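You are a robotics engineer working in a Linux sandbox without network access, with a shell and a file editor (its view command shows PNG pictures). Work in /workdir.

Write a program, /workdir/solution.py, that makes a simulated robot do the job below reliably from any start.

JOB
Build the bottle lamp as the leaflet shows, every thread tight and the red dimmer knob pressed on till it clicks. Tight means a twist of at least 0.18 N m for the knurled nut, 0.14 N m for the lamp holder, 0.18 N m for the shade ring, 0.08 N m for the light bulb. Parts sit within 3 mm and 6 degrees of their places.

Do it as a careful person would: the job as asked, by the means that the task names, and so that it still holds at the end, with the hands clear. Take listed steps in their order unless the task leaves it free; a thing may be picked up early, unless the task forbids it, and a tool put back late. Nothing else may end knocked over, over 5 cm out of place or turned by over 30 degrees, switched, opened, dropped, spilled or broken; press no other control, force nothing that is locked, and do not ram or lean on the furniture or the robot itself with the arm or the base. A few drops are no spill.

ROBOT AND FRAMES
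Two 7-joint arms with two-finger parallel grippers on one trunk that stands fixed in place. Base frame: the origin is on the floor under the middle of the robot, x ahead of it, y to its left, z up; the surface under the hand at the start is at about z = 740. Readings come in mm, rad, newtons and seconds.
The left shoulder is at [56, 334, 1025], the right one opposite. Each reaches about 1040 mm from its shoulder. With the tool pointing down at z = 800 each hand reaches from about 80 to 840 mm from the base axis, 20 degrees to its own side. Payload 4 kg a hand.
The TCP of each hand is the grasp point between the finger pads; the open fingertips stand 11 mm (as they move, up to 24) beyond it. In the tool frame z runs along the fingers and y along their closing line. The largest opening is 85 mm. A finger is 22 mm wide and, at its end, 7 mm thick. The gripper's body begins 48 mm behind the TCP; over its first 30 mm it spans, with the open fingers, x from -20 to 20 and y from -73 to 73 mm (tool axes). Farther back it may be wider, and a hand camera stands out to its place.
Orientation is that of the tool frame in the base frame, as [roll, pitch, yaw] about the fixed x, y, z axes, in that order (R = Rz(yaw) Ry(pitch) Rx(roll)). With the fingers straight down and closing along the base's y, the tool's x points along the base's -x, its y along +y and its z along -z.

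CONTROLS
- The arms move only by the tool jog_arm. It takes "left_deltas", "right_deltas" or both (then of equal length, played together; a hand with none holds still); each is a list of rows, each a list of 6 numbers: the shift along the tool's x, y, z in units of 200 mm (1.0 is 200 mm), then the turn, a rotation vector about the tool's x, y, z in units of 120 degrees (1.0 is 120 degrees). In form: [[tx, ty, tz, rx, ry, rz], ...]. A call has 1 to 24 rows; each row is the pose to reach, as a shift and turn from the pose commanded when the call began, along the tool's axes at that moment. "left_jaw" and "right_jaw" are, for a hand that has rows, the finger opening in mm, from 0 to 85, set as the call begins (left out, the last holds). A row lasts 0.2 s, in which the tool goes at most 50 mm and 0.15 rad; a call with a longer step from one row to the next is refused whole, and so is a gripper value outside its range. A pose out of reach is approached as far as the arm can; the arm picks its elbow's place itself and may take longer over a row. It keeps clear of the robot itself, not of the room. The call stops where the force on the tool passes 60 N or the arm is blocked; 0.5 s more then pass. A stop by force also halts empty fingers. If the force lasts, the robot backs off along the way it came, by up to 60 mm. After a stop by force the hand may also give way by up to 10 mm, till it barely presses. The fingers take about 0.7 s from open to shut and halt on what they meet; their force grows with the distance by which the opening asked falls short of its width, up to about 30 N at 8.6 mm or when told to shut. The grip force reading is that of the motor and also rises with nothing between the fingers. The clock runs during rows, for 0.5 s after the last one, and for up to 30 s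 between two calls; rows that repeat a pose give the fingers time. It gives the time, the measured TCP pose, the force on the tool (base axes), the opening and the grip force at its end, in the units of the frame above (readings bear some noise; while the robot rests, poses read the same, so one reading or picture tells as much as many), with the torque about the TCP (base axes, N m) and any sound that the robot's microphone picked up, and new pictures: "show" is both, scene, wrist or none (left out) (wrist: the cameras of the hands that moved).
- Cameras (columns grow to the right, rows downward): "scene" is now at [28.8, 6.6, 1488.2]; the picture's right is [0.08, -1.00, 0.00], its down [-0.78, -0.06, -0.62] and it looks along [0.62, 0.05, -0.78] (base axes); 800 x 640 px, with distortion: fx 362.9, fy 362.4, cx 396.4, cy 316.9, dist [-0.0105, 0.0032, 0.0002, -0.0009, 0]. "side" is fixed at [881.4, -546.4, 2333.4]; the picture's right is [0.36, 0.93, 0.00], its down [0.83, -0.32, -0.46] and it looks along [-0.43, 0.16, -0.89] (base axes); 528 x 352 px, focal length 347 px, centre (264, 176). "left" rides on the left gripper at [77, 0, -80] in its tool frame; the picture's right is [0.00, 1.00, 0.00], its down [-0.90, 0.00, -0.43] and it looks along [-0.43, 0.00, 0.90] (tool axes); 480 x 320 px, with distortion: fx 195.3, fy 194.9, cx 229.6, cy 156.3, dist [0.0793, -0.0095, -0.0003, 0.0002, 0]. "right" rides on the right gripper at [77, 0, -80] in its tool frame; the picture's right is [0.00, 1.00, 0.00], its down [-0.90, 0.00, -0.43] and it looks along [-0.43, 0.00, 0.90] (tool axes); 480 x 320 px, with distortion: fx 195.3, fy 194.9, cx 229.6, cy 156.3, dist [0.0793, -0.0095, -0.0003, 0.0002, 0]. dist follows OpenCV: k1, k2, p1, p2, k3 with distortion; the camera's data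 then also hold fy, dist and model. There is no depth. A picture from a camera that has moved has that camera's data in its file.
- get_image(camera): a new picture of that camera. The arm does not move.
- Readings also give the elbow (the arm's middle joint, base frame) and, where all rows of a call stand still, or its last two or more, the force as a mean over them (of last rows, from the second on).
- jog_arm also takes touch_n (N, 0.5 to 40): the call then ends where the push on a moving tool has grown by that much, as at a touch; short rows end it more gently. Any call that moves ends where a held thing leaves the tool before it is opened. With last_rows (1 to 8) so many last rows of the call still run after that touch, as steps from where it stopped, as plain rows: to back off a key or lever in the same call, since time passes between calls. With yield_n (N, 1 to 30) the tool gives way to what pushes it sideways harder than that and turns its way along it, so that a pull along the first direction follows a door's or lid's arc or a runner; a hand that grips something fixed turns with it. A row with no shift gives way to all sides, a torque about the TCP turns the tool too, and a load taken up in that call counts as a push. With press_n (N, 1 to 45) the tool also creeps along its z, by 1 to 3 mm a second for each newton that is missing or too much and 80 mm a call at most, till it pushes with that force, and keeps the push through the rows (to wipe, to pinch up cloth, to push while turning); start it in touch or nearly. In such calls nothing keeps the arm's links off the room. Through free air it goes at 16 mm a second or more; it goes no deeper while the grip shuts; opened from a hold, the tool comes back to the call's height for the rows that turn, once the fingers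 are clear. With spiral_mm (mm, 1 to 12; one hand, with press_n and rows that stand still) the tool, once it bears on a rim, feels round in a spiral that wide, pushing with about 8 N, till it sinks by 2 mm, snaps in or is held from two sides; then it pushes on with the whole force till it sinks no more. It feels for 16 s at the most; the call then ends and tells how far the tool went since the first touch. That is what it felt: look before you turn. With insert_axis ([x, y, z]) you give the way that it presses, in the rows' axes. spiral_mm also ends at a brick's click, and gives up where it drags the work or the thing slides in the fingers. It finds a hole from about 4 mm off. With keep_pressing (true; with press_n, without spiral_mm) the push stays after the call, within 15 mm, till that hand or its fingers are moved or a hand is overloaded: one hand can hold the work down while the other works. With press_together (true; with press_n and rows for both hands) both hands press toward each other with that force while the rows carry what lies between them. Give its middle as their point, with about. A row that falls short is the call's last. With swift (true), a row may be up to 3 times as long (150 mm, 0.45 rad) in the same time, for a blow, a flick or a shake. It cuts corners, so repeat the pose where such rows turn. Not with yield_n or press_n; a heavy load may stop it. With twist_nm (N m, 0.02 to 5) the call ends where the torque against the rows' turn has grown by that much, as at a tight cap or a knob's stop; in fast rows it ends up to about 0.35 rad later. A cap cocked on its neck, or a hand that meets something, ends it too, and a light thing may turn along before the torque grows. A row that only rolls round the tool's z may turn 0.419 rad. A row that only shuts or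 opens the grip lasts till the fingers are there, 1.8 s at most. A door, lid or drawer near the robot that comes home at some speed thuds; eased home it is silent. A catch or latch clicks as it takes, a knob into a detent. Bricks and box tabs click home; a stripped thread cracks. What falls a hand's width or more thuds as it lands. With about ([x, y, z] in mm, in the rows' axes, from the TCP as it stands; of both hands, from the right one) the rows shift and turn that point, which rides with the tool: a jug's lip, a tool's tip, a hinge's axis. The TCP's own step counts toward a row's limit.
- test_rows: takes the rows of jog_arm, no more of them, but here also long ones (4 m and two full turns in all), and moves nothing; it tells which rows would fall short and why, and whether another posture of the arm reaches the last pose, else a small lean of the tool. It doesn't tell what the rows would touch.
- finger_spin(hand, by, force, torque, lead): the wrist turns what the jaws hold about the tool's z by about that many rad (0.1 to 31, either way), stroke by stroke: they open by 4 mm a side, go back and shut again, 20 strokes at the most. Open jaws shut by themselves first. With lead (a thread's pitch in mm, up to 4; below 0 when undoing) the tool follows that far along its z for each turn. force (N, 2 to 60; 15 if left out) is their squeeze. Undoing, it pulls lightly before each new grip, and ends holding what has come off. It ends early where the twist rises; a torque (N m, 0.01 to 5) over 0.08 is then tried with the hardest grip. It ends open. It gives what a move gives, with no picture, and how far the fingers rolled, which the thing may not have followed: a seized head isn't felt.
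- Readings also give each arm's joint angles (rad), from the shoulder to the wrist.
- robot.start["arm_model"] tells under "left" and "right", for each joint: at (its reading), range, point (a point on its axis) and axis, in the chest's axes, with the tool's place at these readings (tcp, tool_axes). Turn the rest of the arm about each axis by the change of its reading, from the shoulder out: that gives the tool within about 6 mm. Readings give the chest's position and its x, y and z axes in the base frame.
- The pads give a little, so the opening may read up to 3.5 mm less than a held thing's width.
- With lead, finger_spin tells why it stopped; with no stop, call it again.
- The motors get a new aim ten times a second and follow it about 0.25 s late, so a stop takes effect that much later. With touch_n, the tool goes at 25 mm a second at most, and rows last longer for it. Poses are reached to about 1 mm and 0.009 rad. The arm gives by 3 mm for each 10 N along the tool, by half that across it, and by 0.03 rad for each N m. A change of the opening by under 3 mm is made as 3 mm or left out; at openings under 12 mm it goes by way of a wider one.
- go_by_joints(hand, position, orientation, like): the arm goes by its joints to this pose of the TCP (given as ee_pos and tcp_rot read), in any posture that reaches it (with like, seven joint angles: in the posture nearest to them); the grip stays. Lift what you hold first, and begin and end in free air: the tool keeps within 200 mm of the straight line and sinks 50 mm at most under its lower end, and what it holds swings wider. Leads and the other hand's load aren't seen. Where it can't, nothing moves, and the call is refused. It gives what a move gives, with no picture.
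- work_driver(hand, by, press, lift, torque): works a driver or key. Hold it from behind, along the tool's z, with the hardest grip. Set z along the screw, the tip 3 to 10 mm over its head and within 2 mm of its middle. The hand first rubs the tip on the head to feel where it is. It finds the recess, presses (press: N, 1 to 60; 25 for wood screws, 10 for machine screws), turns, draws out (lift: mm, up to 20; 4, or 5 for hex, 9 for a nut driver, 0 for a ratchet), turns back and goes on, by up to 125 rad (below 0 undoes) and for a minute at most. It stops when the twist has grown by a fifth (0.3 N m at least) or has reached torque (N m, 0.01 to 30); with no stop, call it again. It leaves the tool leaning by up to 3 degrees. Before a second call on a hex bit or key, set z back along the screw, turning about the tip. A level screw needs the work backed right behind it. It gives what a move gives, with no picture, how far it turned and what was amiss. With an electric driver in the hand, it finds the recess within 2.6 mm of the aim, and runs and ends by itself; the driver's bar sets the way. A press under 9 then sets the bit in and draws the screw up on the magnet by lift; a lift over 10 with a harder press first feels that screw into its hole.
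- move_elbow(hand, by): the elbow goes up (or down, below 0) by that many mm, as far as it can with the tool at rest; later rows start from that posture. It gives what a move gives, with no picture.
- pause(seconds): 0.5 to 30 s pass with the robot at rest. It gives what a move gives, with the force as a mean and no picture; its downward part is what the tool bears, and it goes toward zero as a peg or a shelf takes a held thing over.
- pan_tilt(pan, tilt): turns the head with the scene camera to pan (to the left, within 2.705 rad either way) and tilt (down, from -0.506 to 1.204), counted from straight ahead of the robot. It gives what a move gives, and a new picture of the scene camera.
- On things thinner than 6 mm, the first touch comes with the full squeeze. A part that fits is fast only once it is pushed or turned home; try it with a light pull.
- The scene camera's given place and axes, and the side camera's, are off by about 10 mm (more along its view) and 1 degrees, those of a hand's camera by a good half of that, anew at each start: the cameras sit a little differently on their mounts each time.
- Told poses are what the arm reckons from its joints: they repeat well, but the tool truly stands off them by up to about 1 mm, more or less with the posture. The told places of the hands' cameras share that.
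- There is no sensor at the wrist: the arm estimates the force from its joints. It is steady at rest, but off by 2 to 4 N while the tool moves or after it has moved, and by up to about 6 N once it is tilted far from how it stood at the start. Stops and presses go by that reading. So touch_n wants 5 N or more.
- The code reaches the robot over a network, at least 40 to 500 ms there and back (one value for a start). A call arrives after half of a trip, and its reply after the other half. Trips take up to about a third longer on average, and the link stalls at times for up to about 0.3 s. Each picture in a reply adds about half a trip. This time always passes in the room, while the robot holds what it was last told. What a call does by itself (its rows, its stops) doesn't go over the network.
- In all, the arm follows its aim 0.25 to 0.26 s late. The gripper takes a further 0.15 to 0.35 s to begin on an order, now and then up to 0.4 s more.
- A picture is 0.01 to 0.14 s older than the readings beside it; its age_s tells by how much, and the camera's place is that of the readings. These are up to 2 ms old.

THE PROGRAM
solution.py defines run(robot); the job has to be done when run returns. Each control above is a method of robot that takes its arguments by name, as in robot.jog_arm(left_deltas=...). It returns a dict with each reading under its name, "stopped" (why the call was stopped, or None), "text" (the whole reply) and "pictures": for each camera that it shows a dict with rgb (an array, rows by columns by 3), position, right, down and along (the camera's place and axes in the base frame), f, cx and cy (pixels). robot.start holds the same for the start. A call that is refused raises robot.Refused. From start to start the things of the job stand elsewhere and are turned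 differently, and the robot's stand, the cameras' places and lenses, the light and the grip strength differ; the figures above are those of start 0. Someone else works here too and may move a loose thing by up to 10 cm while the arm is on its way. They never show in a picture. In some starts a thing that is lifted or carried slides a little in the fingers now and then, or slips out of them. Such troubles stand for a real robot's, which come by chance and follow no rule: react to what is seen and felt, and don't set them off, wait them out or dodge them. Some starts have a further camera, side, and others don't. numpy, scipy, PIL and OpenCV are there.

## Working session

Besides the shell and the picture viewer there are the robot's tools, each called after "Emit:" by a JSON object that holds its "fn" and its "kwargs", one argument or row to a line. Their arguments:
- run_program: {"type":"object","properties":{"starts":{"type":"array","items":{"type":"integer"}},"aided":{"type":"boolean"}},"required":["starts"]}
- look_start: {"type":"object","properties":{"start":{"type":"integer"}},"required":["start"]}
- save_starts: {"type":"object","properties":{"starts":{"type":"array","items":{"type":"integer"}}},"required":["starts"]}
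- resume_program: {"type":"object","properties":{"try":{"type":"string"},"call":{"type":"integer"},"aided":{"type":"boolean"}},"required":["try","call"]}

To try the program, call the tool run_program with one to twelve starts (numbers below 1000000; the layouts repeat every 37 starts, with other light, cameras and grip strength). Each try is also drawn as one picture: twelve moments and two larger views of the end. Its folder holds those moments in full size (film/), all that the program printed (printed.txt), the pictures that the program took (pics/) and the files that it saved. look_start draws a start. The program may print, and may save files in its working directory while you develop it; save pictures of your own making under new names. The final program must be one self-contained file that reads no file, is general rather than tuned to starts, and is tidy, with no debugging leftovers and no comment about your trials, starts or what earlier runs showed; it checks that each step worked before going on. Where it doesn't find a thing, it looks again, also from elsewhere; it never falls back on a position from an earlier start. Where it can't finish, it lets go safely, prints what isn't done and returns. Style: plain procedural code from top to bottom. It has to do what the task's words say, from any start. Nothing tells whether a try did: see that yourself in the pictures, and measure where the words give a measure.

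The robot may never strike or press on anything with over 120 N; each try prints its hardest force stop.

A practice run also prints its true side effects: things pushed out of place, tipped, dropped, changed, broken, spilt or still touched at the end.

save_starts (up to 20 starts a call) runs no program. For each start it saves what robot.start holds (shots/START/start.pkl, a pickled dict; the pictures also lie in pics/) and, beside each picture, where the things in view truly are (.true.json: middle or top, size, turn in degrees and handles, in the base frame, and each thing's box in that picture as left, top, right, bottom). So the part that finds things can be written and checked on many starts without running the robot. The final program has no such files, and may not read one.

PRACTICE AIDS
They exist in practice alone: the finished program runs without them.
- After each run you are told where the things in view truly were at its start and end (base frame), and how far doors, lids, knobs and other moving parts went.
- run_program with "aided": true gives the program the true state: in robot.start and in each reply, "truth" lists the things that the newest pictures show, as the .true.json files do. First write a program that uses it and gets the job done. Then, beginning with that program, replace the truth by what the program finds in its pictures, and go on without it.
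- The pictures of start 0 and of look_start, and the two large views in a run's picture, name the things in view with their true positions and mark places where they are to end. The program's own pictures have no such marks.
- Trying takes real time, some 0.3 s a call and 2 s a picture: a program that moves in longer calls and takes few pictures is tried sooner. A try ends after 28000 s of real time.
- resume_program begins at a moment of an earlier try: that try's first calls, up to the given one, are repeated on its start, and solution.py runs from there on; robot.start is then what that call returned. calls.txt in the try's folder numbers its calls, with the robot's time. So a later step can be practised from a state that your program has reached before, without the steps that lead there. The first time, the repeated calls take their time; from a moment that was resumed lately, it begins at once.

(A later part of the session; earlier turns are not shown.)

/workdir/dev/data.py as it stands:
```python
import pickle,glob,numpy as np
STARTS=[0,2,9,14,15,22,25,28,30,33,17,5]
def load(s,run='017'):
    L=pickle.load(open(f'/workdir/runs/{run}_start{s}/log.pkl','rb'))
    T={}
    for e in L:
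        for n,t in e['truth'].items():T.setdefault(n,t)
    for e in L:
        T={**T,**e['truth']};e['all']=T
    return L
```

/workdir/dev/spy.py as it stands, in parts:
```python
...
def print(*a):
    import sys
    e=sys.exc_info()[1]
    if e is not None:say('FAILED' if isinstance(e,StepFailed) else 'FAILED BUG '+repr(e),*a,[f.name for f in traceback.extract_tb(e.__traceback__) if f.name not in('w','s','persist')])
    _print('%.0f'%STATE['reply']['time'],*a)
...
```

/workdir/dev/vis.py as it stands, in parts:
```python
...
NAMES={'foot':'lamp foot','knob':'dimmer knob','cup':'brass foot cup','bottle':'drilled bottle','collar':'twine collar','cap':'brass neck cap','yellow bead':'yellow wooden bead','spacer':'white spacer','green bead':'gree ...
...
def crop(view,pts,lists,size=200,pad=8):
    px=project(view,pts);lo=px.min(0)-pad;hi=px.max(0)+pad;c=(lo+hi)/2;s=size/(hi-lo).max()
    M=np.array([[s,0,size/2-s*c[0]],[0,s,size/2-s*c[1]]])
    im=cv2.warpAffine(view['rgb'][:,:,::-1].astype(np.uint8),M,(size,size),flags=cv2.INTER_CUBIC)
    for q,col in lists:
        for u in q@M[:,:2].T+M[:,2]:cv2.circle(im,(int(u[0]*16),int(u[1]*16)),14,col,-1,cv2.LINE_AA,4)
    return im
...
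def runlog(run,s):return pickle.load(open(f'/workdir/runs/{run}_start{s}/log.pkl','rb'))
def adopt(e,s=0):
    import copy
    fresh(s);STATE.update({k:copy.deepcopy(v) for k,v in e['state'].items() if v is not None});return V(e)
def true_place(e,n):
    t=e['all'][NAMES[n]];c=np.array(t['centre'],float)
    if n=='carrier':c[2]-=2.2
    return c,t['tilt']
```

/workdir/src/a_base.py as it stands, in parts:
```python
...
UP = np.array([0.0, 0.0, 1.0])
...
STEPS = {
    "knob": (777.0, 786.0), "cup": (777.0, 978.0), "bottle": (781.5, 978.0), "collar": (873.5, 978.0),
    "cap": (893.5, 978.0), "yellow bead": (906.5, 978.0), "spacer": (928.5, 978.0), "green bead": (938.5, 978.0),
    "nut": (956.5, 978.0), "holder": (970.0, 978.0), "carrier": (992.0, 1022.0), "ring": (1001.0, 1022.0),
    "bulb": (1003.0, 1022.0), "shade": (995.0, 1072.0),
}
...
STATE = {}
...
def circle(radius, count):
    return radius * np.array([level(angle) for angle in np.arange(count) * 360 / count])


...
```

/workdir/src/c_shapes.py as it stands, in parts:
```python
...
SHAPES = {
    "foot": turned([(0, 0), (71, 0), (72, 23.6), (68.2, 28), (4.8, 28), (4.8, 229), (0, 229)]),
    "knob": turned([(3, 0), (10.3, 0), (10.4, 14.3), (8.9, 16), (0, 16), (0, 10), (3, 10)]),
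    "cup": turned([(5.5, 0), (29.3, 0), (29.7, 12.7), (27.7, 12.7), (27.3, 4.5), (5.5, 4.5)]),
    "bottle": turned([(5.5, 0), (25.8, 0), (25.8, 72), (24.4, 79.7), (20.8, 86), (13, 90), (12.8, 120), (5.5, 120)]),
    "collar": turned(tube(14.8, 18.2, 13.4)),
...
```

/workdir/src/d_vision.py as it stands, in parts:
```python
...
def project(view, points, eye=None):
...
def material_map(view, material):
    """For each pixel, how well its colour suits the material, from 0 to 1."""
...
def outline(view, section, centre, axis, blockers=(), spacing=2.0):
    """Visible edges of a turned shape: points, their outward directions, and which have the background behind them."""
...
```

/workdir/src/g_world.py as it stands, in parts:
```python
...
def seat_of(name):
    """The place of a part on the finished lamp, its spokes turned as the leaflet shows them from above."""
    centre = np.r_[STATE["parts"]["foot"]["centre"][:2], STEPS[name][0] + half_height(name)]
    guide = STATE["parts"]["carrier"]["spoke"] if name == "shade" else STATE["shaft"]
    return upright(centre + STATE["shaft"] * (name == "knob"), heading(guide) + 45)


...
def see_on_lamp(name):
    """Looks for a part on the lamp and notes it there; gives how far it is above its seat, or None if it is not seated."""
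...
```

```bash
cd /workdir && cat src/d_vision.py; cat dev/vis.py; cat tmp/replay.py
```

```text
# ---------------------------------------------------------------- cameras

CAMERA_PLACE = np.array([77.0, 0.0, -80.0])
CAMERA_AXES = Rotation.from_euler("YZ", [-25.5, 90], degrees=True).as_matrix()


def make_view(picture, hand, tool, width):
    return {"hand": hand, "rgb": picture["rgb"].astype(np.float32), "tool": tool, "width": width,
            "focal": np.array([picture["f"], picture.get("fy", picture["f"])], float),
            "middle": np.array([picture["cx"], picture["cy"]], float),
            "dist": np.array(picture.get("dist", np.zeros(5)), float),
            "told": (tool[0] + tool[1] @ CAMERA_PLACE, tool[1] @ CAMERA_AXES)}


def eye_of(view, mount=None):
    """Place and axes of the camera, corrected by the error of its mount (shift, rotation vector)."""
    mount = STATE["mounts"][view["hand"]] if mount is None else mount
    position, axes = view["told"]
    return position + axes @ mount[:3], axes @ Rotation.from_rotvec(np.radians(mount[3:])).as_matrix()


def project(view, points, eye=None):
    position, axes = eye or eye_of(view)
    local = (np.asarray(points, float) - position) @ axes
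    flat = np.clip(local[..., :2] / np.maximum(local[..., 2:], 1e-3), -1.9, 1.9)
    x, y, (k1, k2, p1, p2, k3) = flat[..., 0], flat[..., 1], view["dist"]
    r2 = np.minimum(x * x + y * y, 3.0)
    scale = 1 + r2 * (k1 + r2 * (k2 + r2 * k3))
    bent = np.stack([x * scale + 2 * p1 * x * y + p2 * (r2 + 2 * x * x), y * scale + p1 * (r2 + 2 * y * y) + 2 * p2 * x * y], -1)
    return bent * view["focal"] + view["middle"]


def sample(image, pixels):
    pixels = np.asarray(pixels, np.float32)
    if pixels.size == 0:
        return np.zeros(pixels.shape[:-1] + image.shape[2:], np.float32)
    rows = pixels.reshape(-1, pixels.shape[-2], 2)
    values = cv2.remap(image, rows[..., 0], rows[..., 1], cv2.INTER_LINEAR, borderMode=cv2.BORDER_REPLICATE)
    return values.reshape(pixels.shape[:-1] + image.shape[2:])


def open_sight(view):
    """Mask of the picture: 1 where the hand itself is not in the way."""
    half, tip = view["width"] / 2, fingertip(view["width"])
    pieces = [[(11.5, half - 0.3, tip + 0.5), (11.5, half + 8, tip), (11.5, half - 0.3, tip - 40), (11.5, half + 8, tip - 40)],
              [(9, half + 7, tip - 7), (9, half + 14, tip - 9), (12, half + 17, tip - 40), (12, half, tip - 40)],
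              [(15, half + 1, tip - 38), (15, half + 30, tip - 39), (16, half / 2 + 52, tip - 66), (20, 66, -75), (20, 12, -70), (18, 9, -56)],
              [(16, 0, -47), (16, 30, -47), (20, 0, -75), (20, 30, -75)], [(34, 0, -66), (30, 30, -66), (0, 0, -66)]]
    mask = np.ones(view["rgb"].shape[:2], np.float32)
    for piece in pieces:
        for side in (-1, 1):
            corners = np.vstack([np.array(piece) * [x, side, 1] for x in (-1, 1)])
            pixels = project(view, view["tool"][0] + corners @ view["tool"][1].T)
            cv2.fillConvexPoly(mask, cv2.convexHull((pixels * 8).astype(np.int32)), 0, shift=3)
    mask[[0, 1, -2, -1]] = mask[:, [0, 1, -2, -1]] = 0
    return mask


def hidden(eye, points, posts):
    """Which points the posts hide from the eye."""
    posts = np.asarray(posts).reshape(-1, 5)
    rays = eye - points
    offsets = posts[:, :2] - points[..., None, :2]
    ends = np.sort((posts[:, 3:] - points[..., None, 2:]) / (rays[..., None, 2:] + 1e-9), -1)
    nearest = (offsets * rays[..., None, :2]).sum(-1) / ((rays[..., :2] ** 2).sum(-1, keepdims=True) + 1e-9)
    nearest = np.clip(nearest, np.maximum(ends[..., 0], 0), np.minimum(ends[..., 1], 1))
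    gaps = np.linalg.norm(offsets - nearest[..., None] * rays[..., None, :2], axis=-1)
    return ((gaps < posts[:, 2]) & (ends[..., 1] > 0) & (ends[..., 0] < 1)).any(-1)


def in_sight(view, points, blockers=()):
    """Which points lie in the picture and are hidden neither by the hand nor by these posts."""
    if "open" not in view:
        view["open"] = open_sight(view)
    seen = sample(view["open"], project(view, points)) > 0.5
    return seen & ~hidden(eye_of(view)[0], points, blockers) if len(blockers) else seen


def blocking(views, centre, radius, posts):
    """Those of the posts that stand near a line of sight to a ball."""
    posts = np.asarray(posts).reshape(-1, 5)
    grown = posts + radius * np.array([0, 0, 1, -1, 1])
    eyes = np.array([eye_of(view)[0] for view in views])
    return posts[[hidden(eyes, centre[None], post).any() for post in grown]]


def material_map(view, material):
    """For each pixel, how well its colour suits the material, from 0 to 1."""
    if material not in view:
        red, green, blue = np.log(cv2.GaussianBlur(view["rgb"], (0, 0), 0.6) / STATE["wood"][view["hand"]] + 0.06).transpose(2, 0, 1)
        features = ((red - green, 0.04), (blue - green, 0.07), (red - green + 0.45 * (blue - green), 0.03), (green, 0.2))
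        view[material] = np.max([np.prod([np.clip(np.minimum(value - low, high - value) / soft + 0.5, 0, 1)
                                          for (value, soft), low, high in zip(features, box[::2], box[1::2])], axis=0)
                                 for box in MATERIALS[material]], axis=0).astype(np.float32)
    return view[material]


# ---------------------------------------------------------------- outlines

def crossings(section, points, rays):
    """Distances along the rays at which they cross the surface of a turned shape (nan for none)."""
    start, step, normal = section[:, :2], section[:, 2:4], section[:, 4:6]
    rise = (normal * start).sum(1) - normal[:, 1] * points[:, 2:]
    climb = -normal[:, 1] * rays[:, 2:]
    flat = normal[:, 0] ** 2
    a = climb ** 2 - flat * (rays[:, :2] ** 2).sum(1)[:, None]
    b = rise * climb - flat * (points[:, :2] * rays[:, :2]).sum(1)[:, None]
    c = rise ** 2 - flat * (points[:, :2] ** 2).sum(1)[:, None]
    square = b * b - a * c
    root = np.sqrt(np.where(square > -1e-6, np.maximum(square, 0), np.nan))
    far = (-b + np.array([-1, 1])[:, None, None] * root) / np.where(np.abs(a) < 1e-9, 1e-9, a)
    hits = points[:, None] + far[..., None] * rays[:, None]
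    offset = np.stack([np.hypot(hits[..., 0], hits[..., 1]), hits[..., 2]], -1) - start
    share = (offset * step).sum(-1) / (step ** 2).sum(1)
    real = (share >= 0) & (share <= 1) & (np.abs((offset * normal).sum(-1)) < 0.05) & (start[:, 0] + start[:, 0] + step[:, 0] > 0)
    return np.where(real, far, np.nan).transpose(1, 0, 2).reshape(len(points), -1)


def outline(view, section, centre, axis, blockers=(), spacing=2.0):
    """Visible edges of a turned shape: points, their outward directions, and which have the background behind them."""
    eye = eye_of(view)[0]
    across = np.cross(axis, eye - centre + 1e-6)
    frame = np.array([np.cross(unit(across), axis), unit(across), axis])
    eye = frame @ (eye - centre)
    gap = spacing * np.linalg.norm(eye) / view["focal"][0]
    rows = []
    for corner, step, normal, before in section.reshape(-1, 4, 2):
        radius, height = corner
        if radius > 0:
            convex = before[0] * normal[1] - before[1] * normal[0] > 0
            angles = np.linspace(-np.pi, np.pi, int(np.clip(2 * np.pi * radius / gap, 16, 140)), endpoint=False)
            toward = np.stack([eye[0] * np.cos(angles) - radius, np.full(len(angles), eye[2] - height)], 1)
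            faces = (toward @ before > 0).astype(int) + (toward @ normal > 0)
            edge = ((faces == 1) & convex) | ((faces == 2) & (before @ normal < 0.5))
            rows += [(angle, radius, height, *unit(before + normal), 1) for angle in angles[edge]]
        cosine = (normal @ [radius, height - eye[2]]) / max(normal[0] * eye[0], 1e-9)
        if normal[0] > 0.01 and abs(cosine) < 1:
            count = int(np.clip(np.linalg.norm(step) / gap * np.sqrt(1 - cosine ** 2) * eye[0] / np.linalg.norm(eye), 1, 40))
            rows += [(side * np.arccos(cosine), *(corner + (i + 0.5) / count * step), *normal, 0)
                     for i in range(count) for side in (-1, 1)]
    angle, radius, height, out, up, rim = np.array(rows).T
    radial = np.stack([np.cos(angle), np.sin(angle), 0 * angle], 1)
    points = radial * radius[:, None] + UP * height[:, None]
    outward = radial * out[:, None] + UP * up[:, None]
    rays = unit(eye - points)
    far = crossings(section, points + 0.2 * outward, rays)
    square = unit(np.cross(np.cross(UP, radial), rays))
    outward = np.where(rim[:, None] > 0, square * np.where((square * outward).sum(1) < 0, -1, 1)[:, None], outward)
    points, outward = centre + points @ frame, outward @ frame
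    keep = ~(far > 0).any(1) & in_sight(view, points, blockers)
    return points[keep], outward[keep], ~(far < 0).any(1)[keep]


def surface(view, section, centre, axis, blockers=()):
    """Visible points on the faces of a turned shape, and the share of its picture that each stands for."""
    frame = frame_along(axis).T
    eye = frame @ (eye_of(view)[0] - centre)
    gap = max(3.0, np.abs(section[:, :2]).max() / 7)
    rows = []
    for start, step, normal, _ in section.reshape(-1, 4, 2):
        length = np.linalg.norm(step)
        count = int(np.ceil(length / gap))
        for radius, height in start + step * (np.arange(count)[:, None] + 0.5) / count:
            rows += [(angle, radius, height, *normal, radius * length / count)
                     for angle in (np.arange(14) + len(rows) % 3 / 3) * np.pi / 7]
    angle, radius, height, out, up, area = np.array(rows).T
    radial = np.stack([np.cos(angle), np.sin(angle), 0 * angle], 1)
    points, normals = radial * radius[:, None] + UP * height[:, None], radial * out[:, None] + UP * up[:, None]
    facing = (normals * unit(eye - points)).sum(1)
    front = (facing > 0.2) & (area > 0)
    points, normals, area = points[front], normals[front], (area * facing ** 2)[front]
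    keep = ~(crossings(section, points + 0.2 * normals, unit(eye - points)) > 0).any(1)
    points, area = centre + points[keep] @ frame, area[keep] / area[keep].sum()
    keep = in_sight(view, points, blockers)
    return points[keep], area[keep]


def in_picture(view, points, outward):
    """Pixels of edge points and the directions across their edges."""
    eye = eye_of(view)
    pixels = project(view, points, eye)
    along = unit(project(view, points + 0.5 * np.cross(outward, unit(eye[0] - points)), eye) - pixels)
    return pixels, np.stack([along[:, 1], -along[:, 0]], 1)


def contrast(inner, outer):
    """How different two colours are, with a change of hue counting for more than a change of light."""
    change = (inner - outer) / (0.5 * (inner + outer).mean(-1, keepdims=True) + 25)
    hue = inner / (inner.mean(-1, keepdims=True) + 15) - outer / (outer.mean(-1, keepdims=True) + 15)
    return np.sqrt(0.2 * (change ** 2).sum(-1) + (hue ** 2).sum(-1))


def trace(view, points, outward, reach):
    """Looks across an expected outline for the real one: its pixels, their directions and weights."""
    pixels, normals = in_picture(view, points, outward)
    if len(points) == 0:
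        return pixels, normals, np.zeros(0)
    offsets = np.arange(-reach - 2.25, reach + 2.3, 0.25)
    lines = pixels[:, None] + offsets[:, None] * normals[:, None]
    aside = 0.7 * normals[:, None, ::-1] * [-1, 1]
    colours = (sample(view["rgb"], lines - aside) + sample(view["rgb"], lines) + sample(view["rgb"], lines + aside)) / 3
    strength, offsets = contrast(colours[:, :-6], colours[:, 6:]), offsets[3:-3]
    peaks = (strength[:, 4:-4] >= strength[:, 3:-5]) & (strength[:, 4:-4] > strength[:, 5:-3])
    liked = np.sqrt(strength[:, 4:-4]) * peaks * np.exp(-0.5 * (offsets[4:-4] / reach) ** 2)
    best, rows = liked.argmax(1) + 4, np.arange(len(points))
    window = best[:, None] + np.arange(-4, 5)
    changes = (colours[:, :-6] - colours[:, 6:])[rows[:, None], window]
    slopes = (changes * unit(changes[:, 4:5])).sum(-1)
    slopes = np.maximum(slopes - 0.8 * slopes.max(1, keepdims=True), 0) + 1e-9
    found = (slopes * offsets[window]).sum(1) / slopes.sum(1)
    return pixels + found[:, None] * normals, normals, np.clip(strength[rows, best] / 0.15, 0, 1) * (liked.max(1) > 0)


def edge_votes(view, outlines, normals):
    """For each outline, given in pixels, how much of it lies on edges of the picture."""
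    strength = contrast(sample(view["rgb"], outlines - 0.8 * normals), sample(view["rgb"], outlines + 0.8 * normals))
    return np.tanh(strength / 0.3).mean(1)


def disc(radius, step):
    ticks = np.arange(-int(radius / step), int(radius / step) + 1) * step
    grid = np.stack(np.meshgrid(ticks, ticks), -1).reshape(-1, 2)
    return grid[np.hypot(grid[:, 0], grid[:, 1]) <= radius]


def slide(view, section, centre, axis, radius, blockers=()):
    """Moves a shape on the level, by up to radius, to where its outline lies best on the picture's edges; gives how well, and where."""
    points, outward, _ = outline(view, section, centre, axis, blockers, 3.0)
    if len(points) < 15:
        return 0.0, centre
    moves = np.pad(disc(radius, radius / 12), ((0, 0), (0, 1)))
    votes = edge_votes(view, project(view, points + moves[:, None]), in_picture(view, points, outward)[1])
    return votes.max() * len(points) ** 0.25, centre + moves[votes.argmax()]


def misfit(view, points, found, eye=None):
    pixels, normals, weights = found
    return ((project(view, points, eye) - pixels) * normals).sum(1) * weights


def forgiving(squares):
    """A loss that shrugs off stray edges but takes its last five terms, the changes from the guess, in full."""
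    loss = np.array([np.log1p(squares), 1 / (1 + squares), -1 / (1 + squares) ** 2])
    loss[:, -5:] = [squares[-5:], np.ones(5), np.zeros(5)]
    return loss


def refine(views, section, centre, axis, slack, lean=(0, 0), reaches=(2.0, 1.25), blockers=(), frame=None):
    """Fits a shape to the edges in the views.

    slack tells how far it may be from the guess along the frame's axes, lean how far it may tilt from
    the frame's z and how far it may swing round it.
    """
    guess = (np.asarray(centre, float), np.asarray(axis, float))
    frame = np.eye(3) if frame is None else frame
    pivot = unit(np.cross(frame[:, 2], guess[1]) + 1e-6 * frame[:, 0])
    sideways = np.array([pivot, np.cross(guess[1], pivot)]).T
    scale = np.r_[slack, np.radians(lean)]

    def moved(change):
        change = change * scale
        return guess[0] + frame @ change[:3], Rotation.from_rotvec(sideways @ change[3:]).as_matrix()

    change, support = np.zeros(5), 0.0
    for reach in reaches:
        centre, turn = moved(change)
        traced = []
        for view in views:
            points, outward, _ = outline(view, section, centre, turn @ guess[1], blockers)
            if len(points) > 5:
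                traced.append((view, (points - centre) @ turn, trace(view, points, outward, reach), eye_of(view)))
        if not traced:
            return guess[0], guess[1], 0.0

        def errors(change):
            centre, turn = moved(change)
            return np.concatenate([misfit(view, centre + local @ turn.T, found, eye) for view, local, found, eye in traced] + [0.6 * change])

        fit = least_squares(errors, change, loss=forgiving, f_scale=0.3 * reach, max_nfev=12)
        change = fit.x
        weights = np.concatenate([found[2] for _, _, found, _ in traced])
        support = float(np.sum(weights * (np.abs(fit.fun[:-5]) < 0.8 * weights))) / max(len(weights), 35)
    centre, turn = moved(change)
    return centre, turn @ guess[1], support
import sys,time;sys.path.insert(0,'/workdir/dev')
import glob
for f in sorted(glob.glob('/workdir/src/[a-z]_*.py')):exec(compile(open(f).read(),f,'exec'))
from data import *;from mont import mont
np.set_printoptions(precision=2,suppress=True,linewidth=190)
NAMES={'foot':'lamp foot','knob':'dimmer knob','cup':'brass foot cup','bottle':'drilled bottle','collar':'twine collar','cap':'brass neck cap','yellow bead':'yellow wooden bead','spacer':'white spacer','green bead':'green wooden bead','nut':'knurled nut','holder':'lamp holder','carrier':'shade carrier','ring':'shade ring','bulb':'light bulb','shade':'lamp shade'}
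SHORT={v:k for k,v in NAMES.items()}
def zero():STATE['mounts']={c:np.zeros(6) for c in('left','right','scene','side')}
zero();STATE['wood']={}
def V(e):return make_view(e['pic'],e['cam'],e['pose'],e['w'])
def tc(e,n):
    t=e['all'][NAMES[n]];c=np.array(t['centre'],float)
    if t['tilt']==0 and t['foot_top_z'][0]==749:c[2]=749+SHAPES[n][:,1].max()
    return c,t['tilt']
def crop(view,pts,lists,size=200,pad=8):
    px=project(view,pts);lo=px.min(0)-pad;hi=px.max(0)+pad;c=(lo+hi)/2;s=size/(hi-lo).max()
    M=np.array([[s,0,size/2-s*c[0]],[0,s,size/2-s*c[1]]])
    im=cv2.warpAffine(view['rgb'][:,:,::-1].astype(np.uint8),M,(size,size),flags=cv2.INTER_CUBIC)
    for q,col in lists:
        for u in q@M[:,:2].T+M[:,2]:cv2.circle(im,(int(u[0]*16),int(u[1]*16)),14,col,-1,cv2.LINE_AA,4)
    return im
import os
if os.path.exists('/workdir/tmp/refcal_tool.pkl'):REF=pickle.load(open('/workdir/tmp/refcal_tool.pkl','rb'))
def useref(s):
    for h in HANDS:STATE['mounts'][h]=REF[s,h][:6].copy()
def overlay(v,sec,c,ax,size=200,edges=True):
    p,o,b=outline(v,sec,c,ax)
    if len(p)<3:return np.zeros((size,size,3),np.uint8)
    return crop(v,p,[(project(v,p),(0,0,255))],size)
RUNCAL=pickle.load(open('/workdir/tmp/runcal.pkl','rb'))
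def usecal(s):
    STATE['mounts']=dict(RUNCAL[s][0]);STATE['board']=RUNCAL[s][1];STATE['wood']=RUNCAL[s][2] if len(RUNCAL[s])>2 else {}
def fresh(s=0):
    st=pickle.load(open(f'/workdir/shots/{s%37}/start.pkl','rb'))
    STATE.update({"reply":st,"arms": {hand: arm_model(st, hand) for hand in HANDS},"aim": {}, "parked": dict.fromkeys(HANDS, False), "held": {}, "clicked": False,
                  "pictures": {}, "parts": {}, "built": [], "fallen": set(), "lost at": {},
                  "surveyed": True, "looks": [], "lamp unsure": False, "setbacks": 0, "random": np.random.default_rng(1)})
def perr(n,pl,T):
    t=T.get(NAMES[n])
    if t is None:return '?'
    c=np.array(t['centre'],float)
    if n=='carrier':c[2]-=2.2
    tilt=angle_between(pl['axis'],UP)
    dt=min(tilt,180-tilt)-min(t['tilt'],180-t['tilt']) if n in SYMMETRIC else tilt-t['tilt']
    d=pl['centre']-c
    return ' !%s %.0f'%(d.round(1),dt) if np.hypot(*d[:2])>2 or abs(d[2])>2.5 or abs(dt)>4 else ''
def runlog(run,s):return pickle.load(open(f'/workdir/runs/{run}_start{s}/log.pkl','rb'))
def adopt(e,s=0):
    import copy
    fresh(s);STATE.update({k:copy.deepcopy(v) for k,v in e['state'].items() if v is not None});return V(e)
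def true_place(e,n):
    t=e['all'][NAMES[n]];c=np.array(t['centre'],float)
    if n=='carrier':c[2]-=2.2
    return c,t['tilt']
exec(open('/workdir/dev/vis.py').read())
# replay.py what run:start ...   (what: inspect, lamp, hold, track)
what=sys.argv[1].split(',');only=os.environ.get('ONLY')
def D(n,p,e):
    t=e['all'][NAMES[n]];c=true_place(e,n)[0];tilt=angle_between(p['axis'],UP)
    dt=min(tilt,180-tilt)-min(t['tilt'],180-t['tilt']) if n in SYMMETRIC else tilt-t['tilt']
    return p['centre']-c,dt
def F(d,dt):return '%5.1f %5.1f %5.1f t%3.0f%s'%(*d,dt,' !!' if np.hypot(*d[:2])>2.2 or abs(d[2])>2.5 or abs(dt)>5 else '')
for a in sys.argv[2:]:
    run,s=a.split(':');s=int(s);L=runlog(run,s)
    for k,e in enumerate(L):
        n=e['step'];ctx=e['ctx']
        if n not in LOOKS or (only and n not in only.split(',')):continue
        v=adopt(e,s);look_at=lambda *a,**k:v;pose=lambda h:v['tool'];tag='%d#%d %-11s'%(s,k,n)
        try:
            if 'inspect' in what and ctx[-2:]==['inspect','look_at'] and n in STATE['parts']:
                ok=inspect(n);p=STATE['parts'].get(n);print(tag,'inspect',p and '%.2f %.2f %s'%(p.get('score',0),p.get('edges',0),F(*D(n,p,e))))
            if 'track' in what and ctx[-1:]==['pick']:
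                ok=track(n,[V(L[k-1]),v]);p=STATE['parts'][n];r=rated([v],n,p['centre'],p['axis'],blocking([v],p['centre'],2*size_of(n),part_posts([n])));print(tag,'track',ok,'%.2f %.2f %s'%(r['score'],r['edges'],F(*D(n,p,e))))
            if 'lamp' in what and ctx[-2:]==['see_on_lamp','look_at']:
                _r=rated;got=[]
                def rated(*a):got.append(_r(*a));return got[-1]
                try:r=see_on_lamp(n)
                finally:rated=_r
                print(tag,'on lamp',None if r is None else round(r,1),'true %.0f'%(e['all'][NAMES[n]]['foot_top_z'][0]-STEPS[n][0]),' / '.join('%.2f %.2f %s'%(p['score'],p['edges'],F(*D(n,p,e))) for p in got[:1 if np.allclose(got[0]['centre'],got[1]['centre'],atol=1) else 2]),'foot',D('foot',STATE['parts']['foot'],e)[0][:2].round(1))
            if 'hold' in what and ctx[-1:]==['line_up']:
                h=STATE['held'][v['hand']]
                if 'stood' not in h:
                    j=max(j for j in range(k) if L[j]['ctx'][-1:]==['pick']);h['stood']=abs((L[j]['pose'][1].T@UP)@h['axis'])>0.9999
                    if L[k-1]['ctx'][-1:]!=['pick']:continue
                g=held_place(v['hand']);_r=refine;got=[]
                def refine(*a,**k):got.append(_r(*a,**k));return got[-1]
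                try:p=see_hold(v)
                finally:refine=_r
                print(tag,'hold prior',F(*D(n,g,e)),'| fit',F(*D(n,p,e)),'| %.2f alt %.2f'%(got[-1][2],max(x[2] for x in got[:-1])))
        except StepFailed as x:print(tag,x)
```

```bash
cd /workdir && export OMP_NUM_THREADS=1 OPENBLAS_NUM_THREADS=1 && cat dev/spy.py && ONLY=collar python3 tmp/replay.py lamp $(for s in 12 14 15 17 19 20 25 26 28 30 33 6; do echo 021:$s; done) $(for s in 1 10 15 17 22 28 3 33 4 6 7 8; do echo 020:$s; done) 2>&1 | tail -40
```

```text
# ======================================================== development only
import pickle,time,traceback,copy
np.set_printoptions(precision=1,suppress=True,linewidth=190)
NAMES={'foot':'lamp foot','knob':'dimmer knob','cup':'brass foot cup','bottle':'drilled bottle','collar':'twine collar','cap':'brass neck cap','yellow bead':'yellow wooden bead','spacer':'white spacer','green bead':'green wooden bead','nut':'knurled nut','holder':'lamp holder','carrier':'shade carrier','ring':'shade ring','bulb':'light bulb','shade':'lamp shade'}
TR={};LOG=[];DET=open('detail.txt','w');CTX=[]
def say(*a):DET.write(' '.join(['%6.0f'%STATE['reply']['time'],*map(str,a)])+'\n');DET.flush()
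def tool_angles(rot):
    a,r,p=Rotation.from_matrix(rot@np.diag([1.,-1,-1])).as_euler('ZXY',degrees=True);return np.array([a,-p,r]).round()
def err(n,pl):
    t=TR.get(NAMES[n])
    if t is None or pl is None:return '?'
    c=np.array(t['centre'],float)
    if n=='carrier':c[2]-=2.2
    tilt=angle_between(pl['axis'],UP)
    dt=min(tilt,180-tilt)-min(t['tilt'],180-t['tilt']) if n in SYMMETRIC else tilt-t['tilt']
    d=pl['centre']-c
    return 'err %s tilt %.0f(%.0f)%s'%(d,tilt,t['tilt'],' !!' if np.hypot(*d[:2])>2.2 or abs(d[2])>2.5 or abs(dt)>5 else '')
class Tap:
    def __init__(s,r):s.r=r;s.start=r.start;s.Refused=r.Refused
    def __getattr__(s,n):
        def f(**a):
            r=getattr(s.r,n)(**a)
            for t in r.get('truth') or []:TR[t['name']]=dict(t,time=r.get('time'))
            ex=[l for l in r['text'].split('\n') if l.startswith(('heard','fingers rolled','the left tool went','the right tool went'))]
            if n=='go_by_joints' and r['time']>25 or n=='move_elbow' and a['by']>150:say('      NOTE',n,a['hand'],a.get('by'))
            if r.get('stopped') or ex or 'press_n' in a:
                h=a.get('hand') or ('left' if 'left_deltas' in a else 'right')
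                say('     ',n,{k:v for k,v in a.items() if k in('press_n','touch_n','spiral_mm')},(r.get('stopped') or '')[:95].split(';')[0],ex,r.get(h+'_ee_pos'),'F',r.get(h+'_contact_force'),'w',r.get(h+'_grip_width'))
            return r
        return f
def spy(name,after):
    fn=globals()[name]
    def w(*a,**k):
        CTX.append(name);t0=time.process_time()
        try:r=fn(*a,**k)
        finally:CTX.pop()
        try:
            m=after(r,*a)
            if m is not None:say('  '*len(CTX),name,m,'(%.1fs)'%(time.process_time()-t0) if time.process_time()-t0>4 else '')
        except Exception as e:say('spy',name,repr(e))
        return r
    globals()[name]=w
def _look(v,h):
    keep={k:copy.deepcopy(STATE.get(k)) for k in('parts','built','held','fallen','mounts','wood','board','leaflet','shaft','lost at')}
    LOG.append(dict(ctx=list(CTX),setbacks=STATE['setbacks'],cam=h,pic=STATE['pictures'][h],pose=v['tool'],w=v['width'],time=STATE['reply']['time'],all=dict(TR),state=keep,step=STATE.get('step')))
    return '#%d %s %s %s'%(len(LOG)-1,h[0],v['tool'][0].round(),tool_angles(v['tool'][1]))
def sc(n):
    p=STATE['parts'].get(n);return '%s score %.2f %s'%(n,p.get('score',-1),err(n,p)) if p else n+' none'
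spy('look',_look)
spy('find_parts',lambda r,v:'\n'+'\n'.join('            '+sc(n) for n in LOOKS))
spy('inspect',lambda r,n:sc(n))
spy('track',lambda r,n,v:'%s %s'%(r,sc(n)))
spy('plan_grasp',lambda g,n,o:'%s %s'%(o.__name__,g and '%s merit %.1f phi %.0f tool %s jaw %.0f'%(g['hand'],g['merit'],np.degrees(np.arctan2(g['hold']['axis'][0],-g['hold']['axis'][2])),tool_angles(g['rot']),g['jaw'])))
spy('grip',lambda r,h,n,p:'%s w %.1f'%(r,opening(h)))
_see_hold=see_hold
def see_hold(v):
    g=held_place(v['hand']);n=STATE['held'][v['hand']]['name'];p=_see_hold(v)
    say('  '*len(CTX),'see_hold',n,'moved',v['tool'][1].T@(p['centre']-g['centre']),'%.1f deg'%angle_between(p['axis'],g['axis']),err(n,p),'| prior',err(n,g).replace('!!','SLID'));return p
spy('see_lamp',lambda r,*a:err('foot',STATE['parts']['foot']))
spy('find_shaft',lambda r,*a:'%s %s %s'%(r,r and '%.1f at %.0f'%(np.linalg.norm(STATE['shaft']),heading(STATE['shaft'])),'lamp foot' in TR and wrap(TR['lamp foot']['yaw']-90)))
spy('see_on_lamp',lambda r,n:'rise %s %s true %s'%(r if r is None else round(r,1),sc(n),TR.get(NAMES[n],{}).get('foot_top_z')))
spy('lower_part',lambda r,h,n:'%s underside %.1f'%(r,underside(h)))
spy('press_knob',lambda r:STATE['clicked'])
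spy('screw_down',lambda r,n:r)
spy('slide_lamp',lambda r:'')
spy('follow',lambda r,h,p,*a:None if r else 'NOTE short %s %s %s'%(h,pose(h)[0]-p,STATE['reply'][h+'_joint angles']))
spy('hunt',lambda r,n:n)
spy('set_down',lambda r,h:h)
spy('pass_over',lambda r,h:h)
spy('look_at',lambda *a:None)
spy('line_up',lambda *a:None)
spy('pick',lambda *a:None)
_persist=persist
def persist(step,name):
    STATE['step']=name;say('STEP',name);return _persist(step,name)
import builtins;_print=builtins.print
def print(*a):
    import sys
    e=sys.exc_info()[1]
    if e is not None:say('FAILED' if isinstance(e,StepFailed) else 'FAILED BUG '+repr(e),*a,[f.name for f in traceback.extract_tb(e.__traceback__) if f.name not in('w','s','persist')])
    _print('%.0f'%STATE['reply']['time'],*a)
_run=run
def run(robot):
    for t in robot.start.get('truth') or []:TR[t['name']]=t
    try:_run(Tap(robot))
    except Exception as e:_print('CRASH',repr(e));say(traceback.format_exc())
    finally:
        print('robot time %.0f, cpu %.0f'%(STATE['reply']['time'],time.process_time()));pickle.dump(LOG,open('log.pkl','wb'))
12#27 collar      on lamp 1.1 true 0 0.41 0.59   1.2   0.2   0.3 t  0 foot [0.2 0.2]
14#27 collar      on lamp None true -0 0.26 0.54  -3.5  -0.4   3.1 t -2 !! foot [-2.5 -0.4]
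14#28 collar      on lamp -2.2 true -0 0.41 0.82   0.3   0.5  -3.0 t -2 !! foot [1.3 0.5]
15#27 collar      on lamp 0.8 true 0 0.33 0.76   0.4  -0.7  -0.0 t  0 foot [0.4 0.3]
17#29 collar      on lamp None true -0 0.16 0.35  -2.6   1.1   1.5 t -3 !! foot [-2.6 -0.9]
17#30 collar      on lamp None true -0 0.18 0.38   0.3   0.9   0.5 t -3 foot [ 0.3 -1.1]
17#31 collar      on lamp None true -0 0.21 0.52  -0.8   3.2   5.0 t -3 !! foot [-0.8  1.2]
17#47 collar      on lamp None true -0 0.18 0.32   0.3   1.5  -0.1 t -3 foot [ 0.3 -0.5]
17#63 collar      on lamp None true -0 0.12 0.34   0.0   1.2   0.9 t -3 foot [ 0.  -0.8]
17#78 collar      on lamp None true -0 0.05 0.36  -0.5   1.6  -2.7 t -3 !! foot [-0.5 -0.4]
19#29 collar      on lamp 1.3 true 0 0.41 0.81  -0.1   0.8   0.5 t  0 foot [-0.1  0.8]
20#27 collar      on lamp 1.2 true -0 0.21 0.57   0.1  -0.4   0.4 t -1 foot [ 1.1 -0.4]
25#27 collar      on lamp -0.0 true 0 0.15 0.57  -0.8  -0.4  -0.8 t  0 foot [ 0.2 -0.4]
26#27 collar      on lamp 1.8 true -0 0.29 0.43  -0.9   0.5   1.0 t -3 foot [ 0.1 -0.5]
28#36 collar      on lamp -0.2 true 0 0.53 0.76  -1.1  -0.1  -1.0 t  0 foot [-1.1 -0.1]
30#29 collar      on lamp -1.0 true -0 0.29 0.52  -0.4   1.4  -1.8 t -2 foot [-0.4  0.4]
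33#30 collar      on lamp -0.3 true -0 0.26 0.69  -0.4   0.7  -1.1 t -1 foot [0.6 0.7]
6#36 collar      on lamp 0.1 true 0 0.50 0.82  -0.4  -0.9  -0.7 t -1 foot [ 0.6 -0.9]
1#33 collar      on lamp -0.3 true 0 0.35 0.58   0.1  -0.3  -1.1 t -1 foot [ 0.1 -0.3]
10#27 collar      on lamp 2.2 true -0 0.23 0.37  -0.9  -0.9   1.4 t -2 foot [0.1 0.1]
15#30 collar      on lamp 0.2 true 0 0.34 0.78   0.1   0.3  -0.6 t  0 foot [ 1.1 -0.7]
17#27 collar      on lamp 2.0 true -0 0.22 0.59  -0.6  -0.7   1.2 t -2 foot [-0.6 -0.7]
22#29 collar      on lamp 1.4 true -0 0.26 0.53  -0.2   1.4   0.6 t -2 foot [-0.2  0.4]
28#29 collar      on lamp 1.9 true -0 0.38 0.57  -0.2   0.9   1.1 t -2 foot [ 0.8 -0.1]
3#27 collar      on lamp 0.9 true 0 0.36 0.65  -1.3   0.1   0.1 t -1 foot [-0.3  0.1]
33#30 collar      on lamp -0.4 true -0 0.27 0.72  -0.5  -0.1  -1.2 t -2 foot [ 0.5 -0.1]
4#29 collar      on lamp 2.8 true -0 0.26 0.58  -0.6  -0.4   2.0 t -2 foot [ 1.4 -0.4]
7#27 collar      on lamp 1.0 true -0 0.25 0.59  -0.0  -1.0   0.2 t -1 foot [1. 0.]
8#30 collar      on lamp -0.1 true -0 0.44 0.67  -0.4   0.4  -0.9 t -2 foot [0.6 0.4]
```

```bash
cd /workdir && export OMP_NUM_THREADS=1 OPENBLAS_NUM_THREADS=1 && cat > tmp/col.py <<'E'
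exec(open('/workdir/dev/vis.py').read())
ims=[]
for a,k in (('021:17',29),('021:17',30),('021:17',31),('021:14',27),('021:25',27),('020:10',27),('021:6',36)):
    run,s=a.split(':');s=int(s);e=runlog(run,s)[k];v=adopt(e,s)
    c=true_place(e,'collar')[0];print(a,k,c-true_place(e,'foot')[0],e['all'][NAMES['collar']]['tilt'])
    p,o,b=outline(v,SHAPES['collar'],c,UP)
    box=c+np.vstack([circle(30,8)+20*UP,circle(30,8)-20*UP])
    i1=crop(v,box,[],200,0);i2=crop(v,box,[(project(v,p),(0,0,255))],200,0)
    m=material_map(v,'twine');v2=dict(v,rgb=np.dstack([m*255]*3));i3=crop(v2,box,[],200,0)
    ims.append(np.vstack([i1,i2,i3]))
cv2.imwrite('/workdir/tmp/o.png',np.hstack(ims))
E
python3 tmp/col.py
```

```text
021:17 29 [ 0. -2. 18.] 3
021:17 30 [ 0. -2. 18.] 3
021:17 31 [ 0. -2. 18.] 3
021:14 27 [ 1.  0. 18.] 2
021:25 27 [ 1.  0. 18.] 0
020:10 27 [ 1.  1. 18.] 2
021:6 36 [ 1.  0. 18.] 1
```

View /workdir/tmp/o.png

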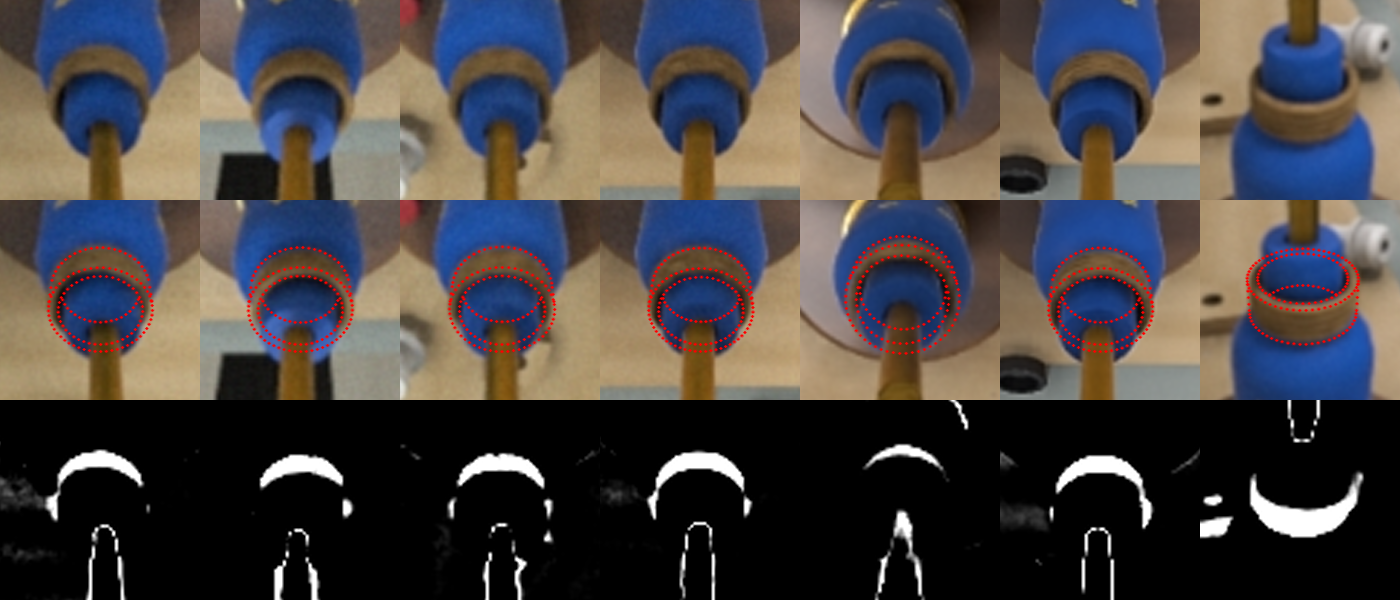

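```bash
cd /workdir && export OMP_NUM_THREADS=1 OPENBLAS_NUM_THREADS=1 && cat > tmp/onlamp.py <<'E'
exec(open('/workdir/dev/vis.py').read())
import copy
rows=[]
def tilt_of(rot):return round(-Rotation.from_matrix(rot@np.diag([1.,-1,-1])).as_euler('ZXY',degrees=True)[2]/5)*5
names=list(STEPS)
_r=rated
for d in [d for r in sys.argv[2:] for d in sorted(glob.glob('/workdir/runs/%s*'%r))]:
    run,s=os.path.basename(d).split('_start');s=int(s);L=runlog(run,s)
    for k,e in enumerate(L):
        n=e['step']
        if n not in STEPS or e['ctx'][-2:]!=['see_on_lamp','look_at']:continue
        for control in (0,1):
            v=adopt(e,s);look_at=lambda *a,**k:v;got=[]
            def rated(*a):got.append(_r(*a));return got[-1]
            m=n
            if control:
                if n=='shade' or not ok:continue
                STATE['parts'],STATE['built']=keep;m=names[names.index(n)+1];STATE['parts'].pop(m,None)
            try:r=see_on_lamp(m)
            except StepFailed as x:print(run,s,k,m,x);ok=False;continue
            ok=r is not None;keep=copy.deepcopy((STATE['parts'],STATE['built']))
            f=max(got,key=lambda g:g['score']);t=e['all'][NAMES[m]];p=STATE['parts'].get(m,f)
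            dz=p['centre'][2]-true_place(e,m)[0][2] if r is None else r-(true_place(e,m)[0][2]-seat_of(m)['centre'][2])
            rows.append((m,control,tilt_of(e['pose'][1]),f['score'],f['edges'],r,dz,run,s,k))
pickle.dump(rows,open(sys.argv[1],'wb'))
E
cat > tmp/onlamp2.py <<'E'
import pickle,sys,numpy as np
rows=[r for f in sys.argv[1:] for r in pickle.load(open(f,'rb'))]
for n in dict.fromkeys(r[0] for r in rows):
    for c in (0,1):
        out=[]
        for t in sorted(set(r[2] for r in rows)):
            R=[r for r in rows if r[:3]==(n,c,t)]
            if R and not c:out.append('%d:n%d s%.2f/%.2f e%.2f dz%.1f/%.1f miss%d'%(t,len(R),min(r[3] for r in R),np.median([r[3] for r in R]),min(r[4] for r in R),min(r[6] for r in R),max(r[6] for r in R),sum(r[5] is None for r in R)))
        R=[r for r in rows if r[:2]==(n,1)]
        if c and R:print('     absent: n%d max s%.2f e%.2f accepted %d'%(len(R),max(r[3] for r in R),max(r[4] for r in R),sum(r[5] is not None for r in R)))
        elif not c:print('%-11s'%n,' | '.join(out))
E
(python3 tmp/onlamp.py tmp/ol_a.pkl 020 & python3 tmp/onlamp.py tmp/ol_b.pkl 021; wait) 2>&1 | tail; python3 tmp/onlamp2.py tmp/ol_a.pkl tmp/ol_b.pkl
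```

```text
020 6 19 knob the lamp is not where it was
021 6 97 shade the lamp is not where it was
knob        -10:n15 s0.78/0.94 e0.88 dz-1.0/0.0 miss1 | 10:n1 s0.83/0.83 e0.87 dz-1.0/-1.0 miss0 | 45:n2 s0.88/0.92 e0.87 dz0.0/0.0 miss0 | 60:n30 s0.87/0.96 e0.86 dz-1.0/0.0 miss0 | 80:n12 s0.86/0.93 e0.86 dz-1.0/0.0 miss0
cup         -10:n6 s0.62/0.69 e0.71 dz-0.4/1.8 miss0 | 60:n14 s0.60/0.72 e0.65 dz0.2/2.6 miss0 | 80:n3 s0.55/0.57 e0.68 dz0.6/1.9 miss0
     absent: n59 max s0.10 e0.27 accepted 0
bottle      -10:n13 s0.61/0.66 e0.60 dz-0.4/1.5 miss0 | 80:n10 s0.59/0.69 e0.63 dz-0.9/1.5 miss0
     absent: n23 max s0.06 e0.31 accepted 0
collar      -10:n20 s0.16/0.26 e0.32 dz-3.0/5.0 miss5 | 10:n3 s0.05/0.12 e0.34 dz-2.7/0.9 miss2 | 80:n6 s0.29/0.43 e0.43 dz-1.0/1.1 miss0
     absent: n23 max s0.04 e0.30 accepted 0
cap         -10:n15 s0.60/0.66 e0.67 dz-2.0/1.7 miss0 | 80:n7 s0.72/0.79 e0.77 dz-0.1/0.9 miss0
     absent: n22 max s0.14 e0.37 accepted 0
yellow bead -10:n14 s0.72/0.79 e0.75 dz-2.3/0.3 miss0 | 80:n8 s0.57/0.73 e0.70 dz-1.3/-0.3 miss0
     absent: n22 max s0.02 e0.31 accepted 0
spacer      -10:n1 s0.68/0.68 e0.87 dz0.1/0.1 miss0 | 80:n21 s0.32/0.64 e0.54 dz-1.5/0.3 miss0
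     absent: n22 max s0.22 e0.37 accepted 0
green bead  -10:n11 s0.62/0.83 e0.64 dz-2.2/1.6 miss0 | 80:n11 s0.56/0.81 e0.53 dz-1.7/-0.4 miss0
     absent: n22 max s0.00 e0.46 accepted 0
nut         -10:n32 s0.51/0.65 e0.61 dz-1.8/1.4 miss0 | 10:n2 s0.53/0.62 e0.61 dz0.6/2.3 miss0 | 60:n1 s0.68/0.68 e0.83 dz-0.7/-0.7 miss0 | 80:n13 s0.24/0.45 e0.61 dz-0.7/0.6 miss0
     absent: n22 max s0.17 e0.32 accepted 0
holder      -10:n5 s0.40/0.54 e0.40 dz-0.7/0.2 miss0 | 80:n35 s0.44/0.66 e0.60 dz-1.4/0.3 miss0
     absent: n48 max s0.15 e0.29 accepted 0
carrier     -10:n10 s0.46/0.58 e0.56 dz-1.2/1.1 miss0 | 10:n3 s0.37/0.58 e0.48 dz-1.4/2.7 miss0 | 80:n7 s0.46/0.60 e0.49 dz-0.8/0.1 miss0
     absent: n40 max s0.02 e0.68 accepted 7
ring        -10:n22 s0.59/0.69 e0.70 dz-1.2/1.4 miss0 | 10:n1 s0.51/0.51 e0.63 dz0.6/0.6 miss0 | 45:n6 s0.39/0.70 e0.44 dz-2.9/-0.8 miss0 | 80:n11 s0.66/0.74 e0.76 dz-1.0/0.2 miss0
     absent: n20 max s0.06 e0.63 accepted 1
bulb        -10:n5 s0.42/0.69 e0.63 dz0.0/0.8 miss0 | 60:n1 s0.84/0.84 e0.90 dz-0.3/-0.3 miss0 | 80:n36 s0.05/0.63 e0.14 dz-9.0/304.7 miss6
     absent: n40 max s0.17 e0.32 accepted 0
shade       30:n23 s0.13/0.19 e0.47 dz0.0/0.0 miss5
     absent: n36 max s0.04 e0.23 accepted 0
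```

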